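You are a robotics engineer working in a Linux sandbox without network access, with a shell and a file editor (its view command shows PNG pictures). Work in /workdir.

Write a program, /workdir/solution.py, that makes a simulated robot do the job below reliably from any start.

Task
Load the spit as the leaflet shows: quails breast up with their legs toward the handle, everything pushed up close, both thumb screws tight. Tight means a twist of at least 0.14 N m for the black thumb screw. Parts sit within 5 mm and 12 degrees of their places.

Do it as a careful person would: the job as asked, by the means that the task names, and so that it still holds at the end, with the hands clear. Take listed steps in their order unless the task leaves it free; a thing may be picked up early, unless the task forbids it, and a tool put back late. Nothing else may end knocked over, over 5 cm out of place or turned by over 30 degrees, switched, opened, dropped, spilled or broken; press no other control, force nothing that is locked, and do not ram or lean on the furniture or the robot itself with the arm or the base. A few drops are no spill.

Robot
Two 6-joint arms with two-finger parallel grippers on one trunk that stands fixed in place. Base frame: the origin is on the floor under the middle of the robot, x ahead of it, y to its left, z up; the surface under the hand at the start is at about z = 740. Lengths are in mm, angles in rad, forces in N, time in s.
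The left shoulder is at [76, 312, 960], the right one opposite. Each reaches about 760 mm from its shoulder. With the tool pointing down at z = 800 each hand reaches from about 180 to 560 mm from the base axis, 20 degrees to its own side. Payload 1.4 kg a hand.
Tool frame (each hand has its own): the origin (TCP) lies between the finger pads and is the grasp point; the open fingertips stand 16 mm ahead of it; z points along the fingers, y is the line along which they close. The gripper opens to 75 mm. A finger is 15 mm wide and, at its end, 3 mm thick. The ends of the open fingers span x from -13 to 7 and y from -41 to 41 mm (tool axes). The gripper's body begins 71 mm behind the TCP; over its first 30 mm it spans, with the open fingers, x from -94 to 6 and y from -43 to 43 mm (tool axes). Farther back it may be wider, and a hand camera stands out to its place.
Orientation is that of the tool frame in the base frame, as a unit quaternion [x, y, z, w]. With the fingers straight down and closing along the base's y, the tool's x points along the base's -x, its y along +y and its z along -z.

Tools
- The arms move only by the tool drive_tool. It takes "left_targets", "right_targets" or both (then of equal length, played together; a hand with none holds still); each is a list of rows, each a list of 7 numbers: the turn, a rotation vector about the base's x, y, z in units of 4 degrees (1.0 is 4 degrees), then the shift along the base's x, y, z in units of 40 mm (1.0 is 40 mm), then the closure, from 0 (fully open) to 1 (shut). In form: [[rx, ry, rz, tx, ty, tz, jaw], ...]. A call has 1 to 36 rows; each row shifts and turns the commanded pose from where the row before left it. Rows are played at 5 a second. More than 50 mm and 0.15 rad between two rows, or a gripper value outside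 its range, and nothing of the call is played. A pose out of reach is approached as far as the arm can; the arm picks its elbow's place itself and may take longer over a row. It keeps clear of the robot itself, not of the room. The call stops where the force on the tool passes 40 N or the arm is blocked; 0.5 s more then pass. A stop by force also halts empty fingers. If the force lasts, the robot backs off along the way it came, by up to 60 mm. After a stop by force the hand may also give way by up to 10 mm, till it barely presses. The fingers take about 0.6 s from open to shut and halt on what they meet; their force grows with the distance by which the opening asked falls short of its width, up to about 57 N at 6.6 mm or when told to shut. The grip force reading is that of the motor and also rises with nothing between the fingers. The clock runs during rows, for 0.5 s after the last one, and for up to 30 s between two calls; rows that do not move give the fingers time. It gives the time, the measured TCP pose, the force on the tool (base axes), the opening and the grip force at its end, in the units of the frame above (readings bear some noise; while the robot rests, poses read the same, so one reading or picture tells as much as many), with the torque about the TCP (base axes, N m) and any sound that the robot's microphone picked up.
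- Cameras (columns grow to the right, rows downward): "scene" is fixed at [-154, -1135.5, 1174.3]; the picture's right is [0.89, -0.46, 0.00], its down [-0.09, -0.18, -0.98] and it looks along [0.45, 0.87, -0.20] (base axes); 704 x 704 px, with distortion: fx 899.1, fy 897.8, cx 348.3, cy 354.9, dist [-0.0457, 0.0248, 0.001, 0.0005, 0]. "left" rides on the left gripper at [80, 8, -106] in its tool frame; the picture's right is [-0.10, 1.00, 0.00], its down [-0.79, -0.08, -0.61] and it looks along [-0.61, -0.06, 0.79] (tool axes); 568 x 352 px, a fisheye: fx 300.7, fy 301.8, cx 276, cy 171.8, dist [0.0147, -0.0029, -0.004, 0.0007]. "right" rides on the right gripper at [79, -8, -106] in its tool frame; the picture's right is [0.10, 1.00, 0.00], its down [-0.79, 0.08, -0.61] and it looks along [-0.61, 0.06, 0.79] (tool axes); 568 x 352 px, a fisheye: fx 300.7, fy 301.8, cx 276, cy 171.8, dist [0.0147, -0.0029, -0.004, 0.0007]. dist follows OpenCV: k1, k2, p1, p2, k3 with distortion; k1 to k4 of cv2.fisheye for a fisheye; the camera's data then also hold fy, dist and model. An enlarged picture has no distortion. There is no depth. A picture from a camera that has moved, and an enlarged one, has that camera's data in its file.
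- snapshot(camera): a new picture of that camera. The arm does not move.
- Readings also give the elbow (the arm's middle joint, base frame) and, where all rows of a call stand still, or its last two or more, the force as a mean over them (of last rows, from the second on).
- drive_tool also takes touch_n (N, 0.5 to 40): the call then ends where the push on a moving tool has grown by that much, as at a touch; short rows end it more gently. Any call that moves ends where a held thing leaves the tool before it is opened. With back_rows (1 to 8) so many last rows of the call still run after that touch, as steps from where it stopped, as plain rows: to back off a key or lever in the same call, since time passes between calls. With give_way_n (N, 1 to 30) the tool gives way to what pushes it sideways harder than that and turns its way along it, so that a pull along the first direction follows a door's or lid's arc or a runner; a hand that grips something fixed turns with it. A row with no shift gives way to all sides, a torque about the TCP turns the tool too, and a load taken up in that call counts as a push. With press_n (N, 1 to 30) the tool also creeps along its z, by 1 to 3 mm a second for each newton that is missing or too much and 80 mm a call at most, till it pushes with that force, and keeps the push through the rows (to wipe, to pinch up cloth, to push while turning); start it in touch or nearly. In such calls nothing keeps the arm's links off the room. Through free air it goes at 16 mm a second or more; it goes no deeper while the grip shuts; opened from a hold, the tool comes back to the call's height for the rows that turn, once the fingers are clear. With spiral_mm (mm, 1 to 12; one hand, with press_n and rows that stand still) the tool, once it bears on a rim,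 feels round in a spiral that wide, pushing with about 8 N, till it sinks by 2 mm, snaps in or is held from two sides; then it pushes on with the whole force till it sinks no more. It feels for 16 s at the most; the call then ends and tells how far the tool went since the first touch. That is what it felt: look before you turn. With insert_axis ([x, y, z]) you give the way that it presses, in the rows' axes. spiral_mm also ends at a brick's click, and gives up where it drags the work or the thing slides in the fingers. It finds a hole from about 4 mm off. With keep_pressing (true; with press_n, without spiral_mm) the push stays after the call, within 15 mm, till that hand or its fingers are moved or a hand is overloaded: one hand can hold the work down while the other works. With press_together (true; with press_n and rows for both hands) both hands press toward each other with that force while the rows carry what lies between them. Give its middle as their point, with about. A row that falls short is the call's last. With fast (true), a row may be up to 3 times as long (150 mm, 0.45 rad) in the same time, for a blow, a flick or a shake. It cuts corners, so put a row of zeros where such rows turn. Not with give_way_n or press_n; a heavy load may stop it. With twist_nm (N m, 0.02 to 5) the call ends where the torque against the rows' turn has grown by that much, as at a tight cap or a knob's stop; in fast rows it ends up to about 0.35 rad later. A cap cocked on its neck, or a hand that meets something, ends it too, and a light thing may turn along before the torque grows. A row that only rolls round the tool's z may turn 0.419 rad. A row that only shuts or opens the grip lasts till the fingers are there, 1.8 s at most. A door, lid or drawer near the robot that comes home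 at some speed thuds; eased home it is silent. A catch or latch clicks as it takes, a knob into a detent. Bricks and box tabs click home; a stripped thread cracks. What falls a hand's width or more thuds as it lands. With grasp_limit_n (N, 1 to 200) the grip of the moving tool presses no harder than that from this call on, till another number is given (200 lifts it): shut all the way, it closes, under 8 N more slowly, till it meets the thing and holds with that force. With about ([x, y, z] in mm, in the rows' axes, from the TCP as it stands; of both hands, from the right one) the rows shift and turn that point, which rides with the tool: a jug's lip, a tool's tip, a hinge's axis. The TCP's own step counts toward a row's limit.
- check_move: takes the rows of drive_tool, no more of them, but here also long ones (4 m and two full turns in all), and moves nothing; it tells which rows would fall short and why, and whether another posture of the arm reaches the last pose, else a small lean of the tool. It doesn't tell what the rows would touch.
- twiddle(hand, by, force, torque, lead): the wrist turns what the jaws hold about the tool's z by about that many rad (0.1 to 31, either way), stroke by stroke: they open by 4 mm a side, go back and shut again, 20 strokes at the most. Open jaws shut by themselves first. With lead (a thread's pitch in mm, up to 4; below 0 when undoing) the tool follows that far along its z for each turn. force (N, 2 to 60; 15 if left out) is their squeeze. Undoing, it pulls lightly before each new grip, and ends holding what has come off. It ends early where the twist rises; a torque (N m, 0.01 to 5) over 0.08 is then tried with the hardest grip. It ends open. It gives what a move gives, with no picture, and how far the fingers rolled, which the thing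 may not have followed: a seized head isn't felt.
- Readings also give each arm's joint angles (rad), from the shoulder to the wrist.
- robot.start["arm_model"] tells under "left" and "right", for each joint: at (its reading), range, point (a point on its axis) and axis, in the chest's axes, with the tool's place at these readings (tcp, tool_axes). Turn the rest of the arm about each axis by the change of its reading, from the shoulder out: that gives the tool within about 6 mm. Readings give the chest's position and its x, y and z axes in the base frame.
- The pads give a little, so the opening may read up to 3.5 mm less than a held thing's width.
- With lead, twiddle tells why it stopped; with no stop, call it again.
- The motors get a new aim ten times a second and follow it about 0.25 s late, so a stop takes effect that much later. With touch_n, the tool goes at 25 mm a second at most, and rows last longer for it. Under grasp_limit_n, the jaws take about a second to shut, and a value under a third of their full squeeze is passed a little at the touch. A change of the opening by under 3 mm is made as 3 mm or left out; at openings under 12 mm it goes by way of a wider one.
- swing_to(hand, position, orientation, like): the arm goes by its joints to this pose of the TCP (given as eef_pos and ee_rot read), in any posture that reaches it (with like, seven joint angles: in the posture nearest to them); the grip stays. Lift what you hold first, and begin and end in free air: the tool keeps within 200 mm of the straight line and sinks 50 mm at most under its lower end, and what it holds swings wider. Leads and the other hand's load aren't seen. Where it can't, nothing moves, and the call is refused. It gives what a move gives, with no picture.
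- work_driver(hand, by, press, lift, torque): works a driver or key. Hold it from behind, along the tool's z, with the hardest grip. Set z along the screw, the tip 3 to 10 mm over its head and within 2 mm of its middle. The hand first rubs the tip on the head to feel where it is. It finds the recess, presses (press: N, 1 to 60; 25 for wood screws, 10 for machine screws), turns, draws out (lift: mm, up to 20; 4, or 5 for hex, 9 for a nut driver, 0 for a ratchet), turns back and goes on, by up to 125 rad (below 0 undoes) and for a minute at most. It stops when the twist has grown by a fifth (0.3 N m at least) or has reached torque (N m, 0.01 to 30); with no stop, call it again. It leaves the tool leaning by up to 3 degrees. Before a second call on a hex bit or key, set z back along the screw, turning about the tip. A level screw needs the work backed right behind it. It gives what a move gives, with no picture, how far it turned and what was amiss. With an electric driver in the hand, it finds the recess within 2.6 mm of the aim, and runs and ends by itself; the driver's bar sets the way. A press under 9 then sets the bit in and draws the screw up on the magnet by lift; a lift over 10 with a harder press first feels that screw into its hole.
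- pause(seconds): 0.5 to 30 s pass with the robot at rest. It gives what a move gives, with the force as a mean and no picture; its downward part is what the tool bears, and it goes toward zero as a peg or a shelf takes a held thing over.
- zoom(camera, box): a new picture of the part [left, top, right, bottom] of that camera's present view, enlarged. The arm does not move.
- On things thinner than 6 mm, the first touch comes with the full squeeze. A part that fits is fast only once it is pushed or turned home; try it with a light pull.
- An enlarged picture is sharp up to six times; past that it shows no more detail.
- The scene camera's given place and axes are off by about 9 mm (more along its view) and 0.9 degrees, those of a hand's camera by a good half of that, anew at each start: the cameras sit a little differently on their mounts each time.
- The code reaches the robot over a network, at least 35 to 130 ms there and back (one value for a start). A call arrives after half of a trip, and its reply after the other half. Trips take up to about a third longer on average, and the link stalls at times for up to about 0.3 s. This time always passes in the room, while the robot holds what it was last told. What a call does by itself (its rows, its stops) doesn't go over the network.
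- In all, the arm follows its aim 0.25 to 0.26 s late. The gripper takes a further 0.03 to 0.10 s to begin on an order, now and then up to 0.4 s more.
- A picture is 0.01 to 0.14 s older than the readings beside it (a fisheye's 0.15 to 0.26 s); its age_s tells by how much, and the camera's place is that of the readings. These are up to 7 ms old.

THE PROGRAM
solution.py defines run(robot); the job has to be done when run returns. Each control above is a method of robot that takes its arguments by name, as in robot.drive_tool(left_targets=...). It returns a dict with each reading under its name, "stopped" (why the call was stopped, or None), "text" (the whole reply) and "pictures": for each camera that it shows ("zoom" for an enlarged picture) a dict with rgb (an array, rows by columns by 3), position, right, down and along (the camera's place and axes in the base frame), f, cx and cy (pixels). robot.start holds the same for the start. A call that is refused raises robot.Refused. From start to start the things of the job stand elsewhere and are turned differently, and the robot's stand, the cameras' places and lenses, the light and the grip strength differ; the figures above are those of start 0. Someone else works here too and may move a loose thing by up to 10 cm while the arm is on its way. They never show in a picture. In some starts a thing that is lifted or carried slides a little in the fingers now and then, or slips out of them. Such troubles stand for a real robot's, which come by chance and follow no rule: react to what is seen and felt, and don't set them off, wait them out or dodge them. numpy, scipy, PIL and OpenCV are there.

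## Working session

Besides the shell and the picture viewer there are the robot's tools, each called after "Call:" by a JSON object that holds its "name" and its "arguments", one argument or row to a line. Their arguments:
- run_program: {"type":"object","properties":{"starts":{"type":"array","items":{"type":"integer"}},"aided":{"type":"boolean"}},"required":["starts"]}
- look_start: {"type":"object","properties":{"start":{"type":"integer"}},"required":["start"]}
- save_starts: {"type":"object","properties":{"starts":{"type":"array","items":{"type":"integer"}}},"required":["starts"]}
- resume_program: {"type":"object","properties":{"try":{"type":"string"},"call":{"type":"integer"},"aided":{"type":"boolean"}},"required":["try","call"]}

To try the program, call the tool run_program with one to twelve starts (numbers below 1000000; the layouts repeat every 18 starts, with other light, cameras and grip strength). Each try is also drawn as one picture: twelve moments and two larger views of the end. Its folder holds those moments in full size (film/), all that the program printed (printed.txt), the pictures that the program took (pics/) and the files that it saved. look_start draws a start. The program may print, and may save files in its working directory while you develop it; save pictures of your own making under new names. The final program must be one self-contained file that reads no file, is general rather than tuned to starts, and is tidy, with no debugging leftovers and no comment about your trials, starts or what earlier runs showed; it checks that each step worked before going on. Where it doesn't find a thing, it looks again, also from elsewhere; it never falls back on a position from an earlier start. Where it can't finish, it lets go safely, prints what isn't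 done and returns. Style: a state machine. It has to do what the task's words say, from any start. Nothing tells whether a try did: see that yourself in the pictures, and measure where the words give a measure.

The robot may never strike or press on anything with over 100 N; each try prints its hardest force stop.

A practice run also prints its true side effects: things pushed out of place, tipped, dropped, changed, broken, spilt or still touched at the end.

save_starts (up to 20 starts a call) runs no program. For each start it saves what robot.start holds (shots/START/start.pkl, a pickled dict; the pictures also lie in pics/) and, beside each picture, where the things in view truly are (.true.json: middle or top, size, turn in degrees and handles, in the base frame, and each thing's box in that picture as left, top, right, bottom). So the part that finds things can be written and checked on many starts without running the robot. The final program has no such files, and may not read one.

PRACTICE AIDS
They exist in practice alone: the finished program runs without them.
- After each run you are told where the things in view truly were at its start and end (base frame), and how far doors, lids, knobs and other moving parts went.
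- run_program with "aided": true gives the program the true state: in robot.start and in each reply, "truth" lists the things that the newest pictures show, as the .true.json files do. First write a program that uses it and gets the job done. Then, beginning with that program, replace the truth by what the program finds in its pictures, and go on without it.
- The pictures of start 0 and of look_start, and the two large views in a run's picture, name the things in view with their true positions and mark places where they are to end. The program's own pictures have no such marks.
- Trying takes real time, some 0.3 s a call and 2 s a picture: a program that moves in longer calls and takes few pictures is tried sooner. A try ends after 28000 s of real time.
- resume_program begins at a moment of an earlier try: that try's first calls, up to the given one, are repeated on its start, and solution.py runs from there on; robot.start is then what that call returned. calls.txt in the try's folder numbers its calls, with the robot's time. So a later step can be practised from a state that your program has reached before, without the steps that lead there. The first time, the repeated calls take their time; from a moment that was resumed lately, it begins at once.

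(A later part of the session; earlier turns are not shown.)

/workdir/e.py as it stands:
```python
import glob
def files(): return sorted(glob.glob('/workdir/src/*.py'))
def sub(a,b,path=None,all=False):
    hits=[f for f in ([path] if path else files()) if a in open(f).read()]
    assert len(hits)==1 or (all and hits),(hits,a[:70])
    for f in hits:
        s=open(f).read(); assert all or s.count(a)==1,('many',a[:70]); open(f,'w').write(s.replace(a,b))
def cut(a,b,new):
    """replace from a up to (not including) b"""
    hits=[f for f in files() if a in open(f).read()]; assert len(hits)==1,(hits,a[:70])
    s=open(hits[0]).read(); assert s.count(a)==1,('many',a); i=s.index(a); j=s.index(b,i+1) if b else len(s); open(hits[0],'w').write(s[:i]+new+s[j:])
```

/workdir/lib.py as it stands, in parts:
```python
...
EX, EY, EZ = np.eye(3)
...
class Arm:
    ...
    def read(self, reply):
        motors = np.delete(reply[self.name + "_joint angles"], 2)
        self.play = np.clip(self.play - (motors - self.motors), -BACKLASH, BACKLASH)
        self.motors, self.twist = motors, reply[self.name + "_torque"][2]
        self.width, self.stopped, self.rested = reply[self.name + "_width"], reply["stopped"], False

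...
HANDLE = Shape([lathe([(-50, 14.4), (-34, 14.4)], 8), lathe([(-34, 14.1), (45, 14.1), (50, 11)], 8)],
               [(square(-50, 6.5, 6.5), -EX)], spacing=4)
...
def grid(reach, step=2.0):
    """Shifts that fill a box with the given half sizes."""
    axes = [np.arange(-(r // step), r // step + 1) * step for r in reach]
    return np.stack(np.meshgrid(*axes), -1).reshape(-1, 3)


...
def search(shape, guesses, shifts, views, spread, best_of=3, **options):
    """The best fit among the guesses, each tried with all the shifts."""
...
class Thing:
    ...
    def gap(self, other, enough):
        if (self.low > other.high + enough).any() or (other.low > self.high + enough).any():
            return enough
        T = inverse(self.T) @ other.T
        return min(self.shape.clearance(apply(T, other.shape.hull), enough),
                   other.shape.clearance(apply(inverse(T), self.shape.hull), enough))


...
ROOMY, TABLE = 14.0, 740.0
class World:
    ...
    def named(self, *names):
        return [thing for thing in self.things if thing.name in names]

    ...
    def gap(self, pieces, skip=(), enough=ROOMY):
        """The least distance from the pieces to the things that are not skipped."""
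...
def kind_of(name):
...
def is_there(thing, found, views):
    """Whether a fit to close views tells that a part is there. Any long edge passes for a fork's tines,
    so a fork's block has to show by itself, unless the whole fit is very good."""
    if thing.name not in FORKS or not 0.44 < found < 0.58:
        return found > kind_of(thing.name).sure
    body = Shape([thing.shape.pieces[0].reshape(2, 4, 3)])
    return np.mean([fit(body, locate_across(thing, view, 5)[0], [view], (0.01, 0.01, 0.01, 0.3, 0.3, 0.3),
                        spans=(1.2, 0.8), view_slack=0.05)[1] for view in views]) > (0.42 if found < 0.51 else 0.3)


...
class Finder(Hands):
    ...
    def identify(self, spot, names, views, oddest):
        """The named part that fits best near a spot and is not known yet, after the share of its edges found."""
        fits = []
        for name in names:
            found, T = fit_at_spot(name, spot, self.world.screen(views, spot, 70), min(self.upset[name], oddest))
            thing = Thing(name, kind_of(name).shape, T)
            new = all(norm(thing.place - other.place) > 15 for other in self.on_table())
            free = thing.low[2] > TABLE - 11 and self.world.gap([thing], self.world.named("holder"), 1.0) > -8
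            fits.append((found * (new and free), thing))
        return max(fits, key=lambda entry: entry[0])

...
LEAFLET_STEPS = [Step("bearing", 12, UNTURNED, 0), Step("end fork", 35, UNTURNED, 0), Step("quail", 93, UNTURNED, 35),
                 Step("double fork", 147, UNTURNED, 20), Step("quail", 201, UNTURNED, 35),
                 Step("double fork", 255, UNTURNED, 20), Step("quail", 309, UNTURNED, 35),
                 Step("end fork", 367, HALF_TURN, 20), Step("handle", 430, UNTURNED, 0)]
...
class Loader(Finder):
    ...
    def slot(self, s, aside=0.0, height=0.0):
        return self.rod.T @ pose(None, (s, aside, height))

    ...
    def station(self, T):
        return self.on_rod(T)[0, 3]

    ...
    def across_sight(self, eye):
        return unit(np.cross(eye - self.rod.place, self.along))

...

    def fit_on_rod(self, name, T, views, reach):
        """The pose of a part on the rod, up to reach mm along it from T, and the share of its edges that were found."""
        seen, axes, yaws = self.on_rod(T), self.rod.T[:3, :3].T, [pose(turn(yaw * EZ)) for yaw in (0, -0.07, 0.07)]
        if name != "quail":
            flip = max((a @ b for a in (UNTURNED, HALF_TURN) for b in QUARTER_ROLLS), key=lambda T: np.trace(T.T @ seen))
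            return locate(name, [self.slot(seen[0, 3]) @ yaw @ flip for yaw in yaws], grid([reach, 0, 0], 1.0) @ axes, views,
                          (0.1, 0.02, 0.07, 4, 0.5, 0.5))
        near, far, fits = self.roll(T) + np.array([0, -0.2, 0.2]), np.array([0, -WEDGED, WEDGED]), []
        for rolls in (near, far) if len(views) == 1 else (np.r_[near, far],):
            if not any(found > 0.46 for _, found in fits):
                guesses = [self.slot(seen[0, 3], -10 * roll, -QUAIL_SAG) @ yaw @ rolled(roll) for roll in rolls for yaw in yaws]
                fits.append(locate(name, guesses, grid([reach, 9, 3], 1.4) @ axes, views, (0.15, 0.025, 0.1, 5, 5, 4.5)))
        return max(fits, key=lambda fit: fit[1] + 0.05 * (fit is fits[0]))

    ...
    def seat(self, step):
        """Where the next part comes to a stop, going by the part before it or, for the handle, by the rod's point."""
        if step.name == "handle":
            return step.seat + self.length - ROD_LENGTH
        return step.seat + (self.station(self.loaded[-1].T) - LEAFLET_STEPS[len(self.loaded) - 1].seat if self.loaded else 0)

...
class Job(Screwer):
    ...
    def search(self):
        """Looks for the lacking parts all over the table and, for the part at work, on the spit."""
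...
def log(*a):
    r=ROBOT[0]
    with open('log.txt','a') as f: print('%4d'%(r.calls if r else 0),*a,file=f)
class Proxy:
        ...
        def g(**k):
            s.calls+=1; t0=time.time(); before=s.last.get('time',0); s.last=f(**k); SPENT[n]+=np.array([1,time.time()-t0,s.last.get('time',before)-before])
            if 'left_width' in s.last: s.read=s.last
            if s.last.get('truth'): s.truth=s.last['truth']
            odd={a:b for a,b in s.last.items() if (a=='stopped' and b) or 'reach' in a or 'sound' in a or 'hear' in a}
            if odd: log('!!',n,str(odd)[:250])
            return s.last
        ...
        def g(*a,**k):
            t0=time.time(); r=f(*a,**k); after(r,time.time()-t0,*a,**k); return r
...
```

```bash
cd /workdir && cat > ed30.py <<'EOF'
from e import *
sub('''    def fit_on_rod(self, name, T, views, reach):
        """The pose of a part on the rod, up to reach mm along it from T, and the share of its edges that were found."""
''','''    def fit_handle(self, s, views, reach):
        """The handle hides the rod, by which views are set right; so it is fitted to each view by itself."""
        nearest = self.seat(LEAFLET_STEPS[-1]) - 5
        guesses = [self.slot(station) for station in np.arange(max(s - reach, nearest), max(s, nearest) + reach, 4)]
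        fits = [search(HANDLE, guesses, grid([2, 5, 0], 1.0) @ [self.along, self.across_sight(view.eye), EZ], [view],
                       (0.05, 0.02, 0.05, 3, 2, 2), len(guesses), view_slack=0.05) for view in views]
        stations = [self.station(T) for T, _ in fits]
        return self.slot(max(np.mean(stations), max(stations) - 2.5)), min(found for _, found in fits) - 0.1

    def fit_on_rod(self, name, T, views, reach):
        """The pose of a part on the rod, up to reach mm along it from T, and the share of its edges that were found."""
        if name == "handle":
            return self.fit_handle(self.station(T), views, reach)
''')
sub('''            free = thing.low[2] > TABLE - 11 and self.world.gap([thing], self.world.named("holder"), 1.0) > -8
''','''            free = thing.low[2] > TABLE - 11 and self.world.gap([thing], self.world.named("holder"), 1.0) > -8
''')
sub('''        return found > kind_of(thing.name).sure
    body''','''        return found > max(kind_of(thing.name).sure, 0.42 * (thing.name == "handle"))
    body''')
EOF
python ed30.py; grep -h "identify 3.* handle" runs/0[45]*/log.txt | awk '{for(i=1;i<=NF;i++) if($i=="handle") print $(i-1),$0}' | sort -n | cut -c1-170 | tail -30; ./S 055 54 1060 1330 175 | grep -v "settle\|STATE clear"
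```

```text
1062   on rod quail [308.9 0.1 -0.8] x[57.3 -2.1 0.3] z[-0.4 -4.3 57.1] roll 4 TRUE [541, 31, 824] y-91 t0
1062   on rod end fork [365.5 0.1 -0.1] x[-57.3 -1.0 0.2] z[0.2 -1.4 57.3] roll -1 TRUE [541, -10, 824] y89 t0
1063 STATE fetch handle
1071   observe handle 0.63 [507.2 -325.6 753.9] y177.0 r[-0.5 0.2 0.1] d[-0.6 -0.3 0.4] TRUE [510, -325, 753] y177 t0
1071   socket []
1074   socket []
1078   last_look handle 0.80 [505.1 -325.7 753.2] y177.1 r[0.8 -0.1 0.2] d[2.3 0.2 -0.4] TRUE [510, -325, 753] y177 t0
1082   took right handle 26.2 [13.1 0.0 7.4] x[47.3 0.0 -32.4] z[-32.4 0.0 -47.3]
1083 !! drive_tool {'stopped': 'stopped in row 6 (right hand): the held thing left the tool'}
1084 TROUBLE Missing the handle has slipped out of the right hand ['fetch', 'lift', 'withdraw', 'glide_toward', 'glide', 'followed', 'follow']
1084 STATE recover handle
1098   observe handle 0.83 [506.6 -326.5 755.0] y171.9 r[0.2 -0.5 -5.2] d[-1.1 1.3 1.7] TRUE [511, -326, 753] y172 t45
1098   socket []
1101   socket []
1102 STATE fetch handle
1108   observe handle 0.82 [506.7 -326.8 756.5] y172.0 r[-0.6 -0.4 0.1] d[0.2 0.3 2.5] TRUE [511, -326, 753] y172 t45
1108   socket []
1111   socket []
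1115   last_look handle 0.80 [505.1 -325.9 753.8] y172.0 r[0.3 0.1 0.0] d[2.3 -0.1 -0.8] TRUE [511, -326, 753] y172 t45
1121   took right handle 26.2 [13.1 0.0 7.4] x[47.3 0.0 -32.4] z[-32.4 0.0 -47.3]
1124   check_hold handle 0.68 [502.4 -325.5 774.1] y172.1 r[-0.1 0.3 0.2] d[-0.6 -0.2 0.7] TRUE [507, -326, 772] y172 t45
1125 STATE mount handle
1129   check_hold handle 0.80 [539.8 -164.6 819.7] y-89.9 r[-0.1 0.1 -0.1] d[0.2 0.1 0.1] TRUE [543, -161, 819] y-90 t44
1140   slide right 18.1/32.0 r[-0.3 0.2 -0.1] d[-0.6 -0.3 1.9] 26.2
1147   slide right 3.4/17.0 r[-0.5 0.7 -0.9] d[-1.4 -1.0 1.3] 26.2
1153   slide right 3.0/17.0 r[-0.4 0.2 -0.2] d[-0.4 -0.9 0.2] 26.2
1159   slide right 2.7/17.0 r[-0.3 0.1 0.0] d[-0.2 -1.4 -1.6] 26.2
1166   slide right 4.9/17.0 r[-0.6 0.5 -0.7] d[-0.7 -1.3 -0.5] 26.2
1168   slide right 26.7/27.5 r[0.0 0.2 -0.0] d[-0.1 0.0 -2.6] 26.2
1172   check_hold handle 0.54 [536.0 -165.8 818.0] y-88.9 r[-0.2 -0.2 1.0] d[-0.2 0.3 -2.1] TRUE [540, -163, 820] y-90 t44
1183   slide right 17.8/32.0 r[-0.5 0.6 -0.4] d[-1.7 -0.1 0.2] 26.2
1190   slide right 4.2/17.0 r[-0.5 1.1 -1.1] d[-2.3 -1.5 -2.0] 26.2
1196   slide right 3.6/17.0 r[-0.6 0.1 -0.4] d[-0.2 -1.0 -0.3] 26.2
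1203   slide right 4.5/17.0 r[-0.6 1.1 -0.8] d[-2.2 -1.3 -0.2] 26.2
1211   slide right 5.1/17.0 r[-0.4 0.4 -0.9] d[-0.3 -1.0 -2.0] 26.2
1213   slide right 27.3/28.0 r[-0.0 0.7 -0.1] d[-2.5 0.0 -1.9] 26.2
1217   check_hold handle 0.52 [536.7 -165.6 818.9] y-89.9 r[-0.2 0.2 0.1] d[-0.6 0.5 -0.4] TRUE [541, -164, 821] y-91 t44
1223   slide right 6.3/32.0 r[-1.0 -0.4 -0.1] d[1.3 -0.1 -1.2] 26.2
1224   slide right 12.3/13.1 r[-0.0 -0.1 0.1] d[0.5 0.0 -1.8] 26.2
1225 TROUBLE Trouble the handle does not go onto the rod 'mount', 'thread']
1225 STATE recover handle
1234   slide right 15.6/19.0 r[-0.0 -0.2 -0.1] d[1.5 -0.7 0.0] 26.2
1234   let_go handle [661.0 -27.5 -63.4] x[-7.0 -56.9 0.1] z[40.6 -4.9 40.1]
1248   observe handle 0.76 [507.5 -326.8 755.3] y171.3 r[-0.4 0.8 -1.6] d[0.2 1.9 4.8] TRUE [511, -327, 753] y171 t45
1248   socket []
1251   socket []
1252 STATE fetch handle
1258   observe handle 0.83 [507.4 -327.7 756.9] y171.6 r[0.4 -0.3 0.0] d[0.3 -1.3 2.6] TRUE [511, -327, 753] y171 t45
1258   socket []
1261   socket []
1265   last_look handle 0.85 [507.7 -327.3 754.9] y171.5 r[0.1 -0.9 -1.0] d[0.5 -0.0 0.3] TRUE [511, -327, 753] y171 t45
1271   took right handle 25.9 [8.0 -6.4 6.4] x[57.3 0.0 0.0] z[0.0 40.5 -40.5]
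1274   check_hold handle 0.80 [507.6 -326.8 775.9] y171.7 r[-0.2 -0.5 -0.2] d[0.6 0.4 -0.9] TRUE [511, -327, 774] y171 t45
1275 STATE mount handle
1279   check_hold handle 0.74 [534.8 -166.2 818.9] y-89.9 r[-0.0 -0.1 -0.1] d[0.0 -0.1 0.1] TRUE [539, -165, 818] y-89 t2
1284   slide right 31.2/32.0 r[0.2 -0.0 -0.1] d[-0.3 0.0 -0.2] 25.9
1289   slide right 37.6/38.1 r[-0.5 -0.0 -0.3] d[-0.6 -1.3 0.1] 25.9
1289 STATE advance handle
1295   slide right 6.3/7.8 r[-0.7 -0.0 -0.4] d[-0.8 -1.6 -0.0] 25.9
1295   let_go handle [427.3 -0.7 -0.1] x[57.3 -0.4 0.7] z[-0.7 -0.0 57.3]
1298 STATE inspect handle
1306   on rod handle [429.2 0.3 0.2] x[57.3 -0.1 -0.4] z[0.4 0.0 57.3] roll -0 TRUE [541, -90, 819] y-90 t1
1307 STATE review screw
1314   on rod quail [309.0 0.4 -1.2] x[57.3 -0.7 -0.1] z[0.1 -0.4 57.3] roll 0 TRUE [541, 31, 824] y-91 t0
1320   on rod quail [200.1 1.5 -1.8] x[57.3 -1.1 0.1] z[-0.1 -1.1 57.3] roll 1 TRUE [541, 139, 824] y-91 t0
1326   on rod quail [92.1 1.3 -1.9] x[57.3 -0.9 0.4] z[-0.4 -0.9 57.3] roll 1 TRUE [541, 247, 824] y-91 t0
1327 STATE fetch screw
```

```bash
cd /workdir && cat > t74.py <<'EOF'
import glob,re
for f in sorted(glob.glob('runs/04[4-9]_*/log.txt')+glob.glob('runs/05*/log.txt')):
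    L=open(f).read().split('\n'); calls={int(l.split()[0]):float(l.split()[1]) for l in open(f[:-7]+'calls.txt')}
    for i,l in enumerate(L):
        m=re.search(r'TROUBLE Missing the (.*) has slipped',l)
        if m:
            n=m.group(1); took=[x for x in L[:i] if 'took' in x][-1]; stop=[x for x in L[i-3:i] if '!!' in x]
            nxt=next((x for x in L[i:] if 'observe '+n in x),''); g=re.search(r'observe .*? (\d\.\d\d) (\[.*?\]).*TRUE (.*)',nxt)
            c=int(l.split()[0]); c0=int(took.split()[0])
            print(f[5:17],c,n,re.findall(r"'(\w+)'",l)[:3],re.findall(r'row \d+|thud',' '.join(stop)),'%.0fs'%(calls.get(c,0)-calls.get(c0,0)),g.groups() if g else '')
EOF
timeout 100 python t74.py
```

```text
047_start11/ 497 end fork ['fetch', 'transfer', 'put_down'] ['row 7'] 6s ('0.11', '[581.9 479.7 759.4]', '[644, 480, 756] y-24 t0')
047_start14/ 260 end fork ['fetch', 'transfer', 'put_down'] ['row 5'] 6s ('0.25', '[496.7 460.4 746.8]', '[488, 477, 754] y153 t90')
047_start3/l 322 bearing ['mount', 'thread', 'go'] ['row 8'] 8s ('0.06', '[463.2 100.3 753.2]', '[532, 35, 755] y-105 t180')
048_start1/l 299 end fork ['mount', 'thread', 'go'] ['row 5'] 8s ('0.05', '[346.3 -17.4 750.1]', '[279, 11, 754] y-103 t90')
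048_start1/l 670 quail ['mount', 'thread', 'go'] ['row 8'] 9s ('0.19', '[478.0 -291.6 755.3]', '[480, -322, 767] y-91 t106')
048_start1/l 718 quail ['clear', 'transfer', 'put_down'] ['row 8'] 6s ('0.16', '[469.6 -280.0 765.6]', '[477, -311, 767] y-89 t106')
048_start1/l 846 quail ['mount', 'thread', 'slide'] ['row 7'] 22s ('0.64', '[500.5 -218.6 760.9]', '[503, -219, 767] y-77 t0')
048_start12/ 306 end fork ['fetch', 'transfer', 'lift'] ['row 6'] 4s ('0.73', '[512.7 294.1 750.2]', '[504, 280, 756] y-132 t0')
048_start13/ 630 end fork ['fetch', 'transfer', 'put_down'] ['row 5'] 6s ('0.50', '[426.5 519.3 743.7]', '[407, 521, 756] y166 t0')
048_start14/ 3188 handle ['fetch', 'transfer', 'lift'] ['row 6'] 4s ('0.73', '[396.7 -512.0 755.2]', '[397, -511, 753] y-58 t0')
049_start3/l 289 double fork ['clear', 'transfer', 'lift'] ['row 5'] 4s ('0.68', '[646.8 35.6 751.2]', '[651, 36, 751] y-91 t0')
049_start3/l 365 bearing ['mount', 'thread', 'go'] ['row 4'] 8s ('0.11', '[437.5 133.8 756.5]', '[449, 107, 752] y36 t90')
049_start4/l 1377 end fork ['fetch', 'transfer', 'put_down'] ['row 13'] 16s ('0.16', '[328.9 -27.9 748.3]', '[344, 10, 754] y122 t90')
049_start7/l 933 end fork ['fetch', 'transfer', 'put_down'] ['row 6'] 6s ('0.04', '[461.7 343.8 756.3]', '[470, 402, 768] y7 t90')
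050_start28/ 424 quail ['mount', 'thread', 'go'] ['row 5'] 8s ('0.20', '[403.9 -359.4 758.1]', '[373, -373, 771] y-81 t0')
050_start31/ 357 end fork ['fetch', 'transfer', 'lift'] ['row 6'] 4s ('0.79', '[430.1 509.3 750.1]', '[414, 508, 756] y-176 t0')
050_start31/ 1554 screw ['fetch', 'transfer', 'put_down'] ['row 6', 'thud', 'thud', 'thud'] 6s ('0.07', '[341.8 487.8 754.5]', '[590, 304, 852] y-146 t0')
050_start35/ 605 quail ['mount', 'thread', 'go'] ['row 6'] 8s ('0.19', '[508.2 -313.5 766.7]', '[439, -326, 771] y-104 t0')
050_start45/ 1175 quail ['mount', 'thread', 'go'] ['row 11'] 10s ('0.20', '[532.3 -360.9 760.7]', '[533, -342, 767] y-100 t0')
050_start45/ 1341 end fork ['mount', 'thread', 'go'] ['row 8'] 9s ('0.10', '[464.5 -240.8 757.4]', '[452, -150, 754] y110 t90')
050_start45/ 1400 end fork ['clear', 'transfer', 'put_down'] ['row 4'] 5s ('0.26', '[428.7 -159.8 753.1]', '[426, -129, 754] y116 t90')
050_start45/ 1434 end fork ['clear', 'transfer', 'put_down'] ['row 15'] 8s ('0.05', '[430.8 30.6 756.9]', '[420, -62, 756] y-171 t0')
052_start28/ 1713 screw ['set_screw', 'insert', 'hover'] ['row 5'] 183s ('0.14', '[553.8 -128.2 780.1]', '[540, -129, 857] y-166 t0')
054_start21/ 1144 end fork ['mount', 'thread', 'go'] ['row 6'] 8s ('0.08', '[460.4 -171.0 750.1]', '[458, -131, 754] y32 t90')
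054_start32/ 1091 end fork ['fetch', 'transfer', 'lift'] ['row 6'] 4s ('0.68', '[518.0 467.9 751.7]', '[504, 476, 756] y147 t0')
054_start33/ 384 quail ['recover', 'free_hands', 'withdraw'] ['row 3'] 9s ('0.71', '[288.0 -274.4 766.6]', '[292, -274, 771] y-79 t0')
054_start33/ 418 quail ['recover', 'free_hands', 'withdraw'] ['row 3'] 8s ('0.22', '[287.0 -274.4 766.7]', '[287, -250, 771] y-86 t0')
054_start33/ 454 quail ['recover', 'free_hands', 'withdraw'] ['row 3'] 8s ('0.65', '[281.9 -247.2 766.6]', '[286, -246, 771] y-80 t0')
054_start33/ 490 quail ['recover', 'free_hands', 'withdraw'] ['row 3'] 8s ('0.71', '[279.6 -244.6 766.8]', '[283, -243, 771] y-91 t0')
054_start41/ 262 screw ['clear', 'transfer', 'lift'] ['row 6'] 4s ('0.03', '[640.1 157.5 752.0]', '[706, 211, 753] y51 t90')
054_start42/ 984 end fork ['clear', 'transfer', 'lift'] ['row 5'] 4s ('0.13', '[605.3 389.9 771.3]', '[632, 398, 756] y47 t0')
054_start48/ 1305 end fork ['fetch', 'transfer', 'lift'] ['row 7'] 4s ('0.33', '[566.9 -32.5 768.0]', '[562, -11, 756] y115 t0')
054_start48/ 1436 handle ['mount', 'thread', 'go'] ['row 8', 'thud'] 9s ('0.01', '[610.0 -261.6 753.0]', '[721, -314, 753] y-111 t180')
054_start48/ 1618 screw ['fetch', 'lift', 'withdraw'] ['row 6'] 4s ('0.12', '[448.3 152.2 758.6]', '[479, 188, 749] y49 t69')
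055_start47/ 441 quail ['recover', 'free_hands', 'put_down'] ['row 5'] 9s ('0.28', '[391.7 -377.8 767.6]', '[395, -341, 771] y-81 t0')
055_start47/ 1226 screw ['fetch', 'transfer', 'lift'] ['row 6'] 4s ('0.40', '[398.0 181.9 756.5]', '[415, 181, 753] y88 t90')
055_start50/ 768 quail ['mount', 'thread', 'go'] ['row 10'] 10s ('0.17', '[523.6 -282.3 767.9]', '[430, -238, 771] y-89 t105')
055_start50/ 920 double fork ['mount', 'thread', 'go'] ['row 12'] 9s ('0.06', '[560.5 -260.9 754.5]', '[572, -169, 780] y3 t108')
055_start54/ 452 quail ['mount', 'thread', 'go'] ['row 11', 'thud'] 10s ('0.25', '[522.2 -169.1 755.7]', '[516, -168, 767] y-98 t0')
055_start54/ 1084 handle ['fetch', 'lift', 'withdraw'] ['row 6'] 4s ('0.83', '[506.6 -326.5 755.0]', '[511, -326, 753] y172 t45')
055_start66/ 219 bearing ['mount', 'thread', 'go'] ['row 5'] 8s ('0.06', '[507.7 138.6 757.7]', '[498, 96, 752] y128 t90')
055_start66/ 580 double fork ['mount', 'thread', 'go'] ['row 6'] 8s ('0.05', '[481.2 -372.4 755.7]', '[392, -414, 751] y72 t0')
```

```bash
cd /workdir && ls && cat build.sh && cat exp9.py && wc -l src/*.py && ./build.sh exp9.py && timeout 100 python lint.py
```

```text
L
LG
S
TQ
__pycache__
build.sh
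dev.py
e.py
ed1.py
ed10.py
ed11.py
ed12.py
ed13.py
ed14.py
ed15.py
ed16.py
ed17.py
ed18.py
ed19.py
ed2.py
ed20.py
ed21.py
ed22.py
ed23.py
ed24.py
ed25.py
ed26.py
ed27.py
ed28.py
ed29.py
ed3.py
ed30.py
ed4.py
ed5.py
ed6.py
ed7.py
ed8.py
ed9.py
exp10.py
exp5.py
exp6.py
exp7.py
exp8.py
exp9.py
exp_common.py
layouts.py
lg.py
lib.py
lint.py
m1.txt
m2.py
m2.txt
mj.py
mock.py
mont.py
mp.py
o0.pkl
o1.pkl
o1.txt
o2.txt
old
pics
q1.py
q2.py
q3.py
q4.py
q5.py
q6.py
q7.py
qb.py
qe.py
qm.py
qm2.py
qm3.py
qo.py
qt.py
qt2.py
qt3.py
qt4.py
qt5.py
qt6.py
qv.py
rodcases.pkl
runs
screw_dev.py
shots
show_truth.py
skills_dev.py
solution.py
src
start0
state
surveys
t1.py
t10.py
t11.py
t12.py
t13.py
t14.py
t15.py
t16.py
t17.py
t18.py
t19.py
t2.py
t20.py
t21.py
t22.py
t23.py
t24.py
t25.py
t26.py
t27.py
t3.py
t30.py
t31.py
t32.py
t33.py
t34.py
t35.py
t36.py
t37.py
t38.py
t39.py
t4.py
t40.py
t41.py
t42.py
t43.py
t44.py
t45.py
t46.py
t47.py
t48.py
t49.py
t5.py
t50.py
t51.py
t52.py
t53.py
t54.py
t55.py
t56.py
t57.py
t58.py
t5m.py
t6.py
t60.py
t61.py
t62.py
t63.py
t64.py
t65.py
t66.py
t67.py
t68.py
t7.py
t70.py
t71.py
t72.py
t73.py
t74.py
t8.py
t9.py
tv.py
v
#!/bin/bash
# lib.py = library + development helpers; solution.py = that + an experiment file
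cd /workdir; cat src/[a-z]_*.py exp_common.py > lib.py; cat lib.py $1 > solution.py; python3 -m py_compile solution.py

STOP_AT=None; MAX_TROUBLES=12; SHORT=[]; LIMIT=7000
def shorten():
    global LEAFLET_STEPS
    log('SHORT'); del LEAFLET_STEPS[2:7]
    LEAFLET_STEPS[2]=LEAFLET_STEPS[2]._replace(entry=0)
    def push(self):
        if len(self.loaded)==2: return 'inspect'
        self.push_home(self.part,self.step,self.flip,min(5*self.count("push the part home",6),25)); return 'inspect'
    def inspect(self,old=Job.inspect):
        if len(self.loaded)<2: return old(self)
        self.measure_on_rod(self.loaded[2:]+[self.part]); self.loaded.append(self.part); return 'fetch'
    Job.push,Job.inspect=push,inspect
def run(robot):
    spy(); robot,saved=restore(robot)
    job,state=saved or (Job(robot),'survey')
    if not saved: job.short=any(norm(np.subtract(robot.start['left_eef_pos'],p))<.3 for p in SHORT)
    if job.short: shorten()
    troubles=0; T0=time.time()
    try:
      while state and state!=STOP_AT:
        t0=time.time(); log('STATE',state,job.step.name if job.step else 'screw')
        state=job.enter(state); troubles+=state=='recover'
        if state not in('find_parts','finish',None): checkpoint(robot,'%s (%.0fs)'%(state,time.time()-t0),(job,state))
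        if troubles>MAX_TROUBLES or time.time()-T0>LIMIT: print('cut off'); break
    except Exception: print(traceback.format_exc()[-500:]); log(traceback.format_exc())
    finally: log('SPENT %.0f'%(time.time()-T0),time.process_time(),dict(SPENT)); print('loaded',len(job.loaded),'screws',len(job.screws))
   170 src/a_base.py
   395 src/b_robot.py
   153 src/c_calib.py
   169 src/d_shapes.py
   138 src/e_fit.py
   195 src/f_world.py
   263 src/g_parts.py
   218 src/h_plans.py
   189 src/i_hands.py
   280 src/j_scan.py
   369 src/k_rod.py
   156 src/l_screws.py
   377 src/m_job.py
  3072 total
unused globals []
unknown attrs ['CORNER', 'SIZE', 'STEP']
unused attrs ['__doc__', 'advance', 'back_off', 'change_hands', 'close_up', 'fetch', 'find_parts', 'gauge', 'give_up', 'inspect', 'recover', 'review', 'set_screw', 'shoot', 'turn_screw']
bad call take 1012
long lines []
```

```bash
cd /workdir && (timeout 560 python mock.py 0 1 2 3 4 5 6 7 8 > m1.txt 2>&1 &) ; timeout 560 python mock.py 9 10 11 12 13 14 15 16 17 > m2.txt 2>&1; sleep 5; grep -h "== layout\|  end \|Traceback\|Error" m1.txt m2.txt
```

```text
== layout 0 [540. 340. 820.]
   end recover 8 0 changes 5 calls 432 rows 3325 pics 97 cpu 28 routes 112 3s
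== layout 1 [490. 240. 820.]
   end recover 8 0 changes 3 calls 400 rows 3010 pics 93 cpu 65 routes 100 2s
== layout 2 [590. 290. 820.]
   end recover 8 0 changes 5 calls 415 rows 3031 pics 93 cpu 36 routes 101 2s
== layout 3 [540. 240. 820.]
   end recover 8 0 changes 4 calls 423 rows 3280 pics 99 cpu 37 routes 111 2s
== layout 4 [490. 390. 820.]
   end recover 8 0 changes 5 calls 423 rows 3184 pics 95 cpu 61 routes 105 3s
== layout 5 [540. 240. 820.]
   end recover 8 0 changes 4 calls 416 rows 3100 pics 97 cpu 26 routes 106 3s
== layout 6 [490. 290. 820.]
   end recover 8 0 changes 4 calls 416 rows 3169 pics 93 cpu 70 routes 105 2s
== layout 7 [540. 340. 820.]
   end recover 8 0 changes 5 calls 415 rows 3066 pics 90 cpu 38 routes 100 2s
== layout 8 [540. 340. 820.]
   end recover 8 0 changes 5 calls 464 rows 3602 pics 103 cpu 65 routes 120 3s
== layout 9 [540. 140. 820.]
   end recover 8 0 changes 2 calls 370 rows 2751 pics 87 cpu 61 routes 93 2s
== layout 10 [540. 240. 820.]
   end recover 8 0 changes 4 calls 433 rows 3247 pics 100 cpu 64 routes 111 3s
== layout 11 [540. 290. 820.]
   end recover 8 0 changes 4 calls 431 rows 3261 pics 100 cpu 41 routes 111 3s
== layout 12 [640. 340. 820.]
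   end recover 8 0 changes 5 calls 444 rows 3206 pics 98 cpu 31 routes 110 2s
== layout 13 [590. 340. 820.]
   end recover 8 0 changes 5 calls 479 rows 3618 pics 106 cpu 51 routes 122 3s
== layout 14 [590. 240. 820.]
   end recover 8 0 changes 5 calls 479 rows 3730 pics 113 cpu 59 routes 127 3s
== layout 15 [490. 340. 820.]
   end recover 8 0 changes 4 calls 395 rows 3057 pics 92 cpu 48 routes 99 2s
== layout 16 [540. 290. 820.]
   end recover 8 0 changes 4 calls 436 rows 3310 pics 100 cpu 53 routes 111 3s
== layout 17 [590. 190. 820.]
   end recover 8 0 changes 3 calls 471 rows 3823 pics 117 cpu 45 routes 135 4s
```

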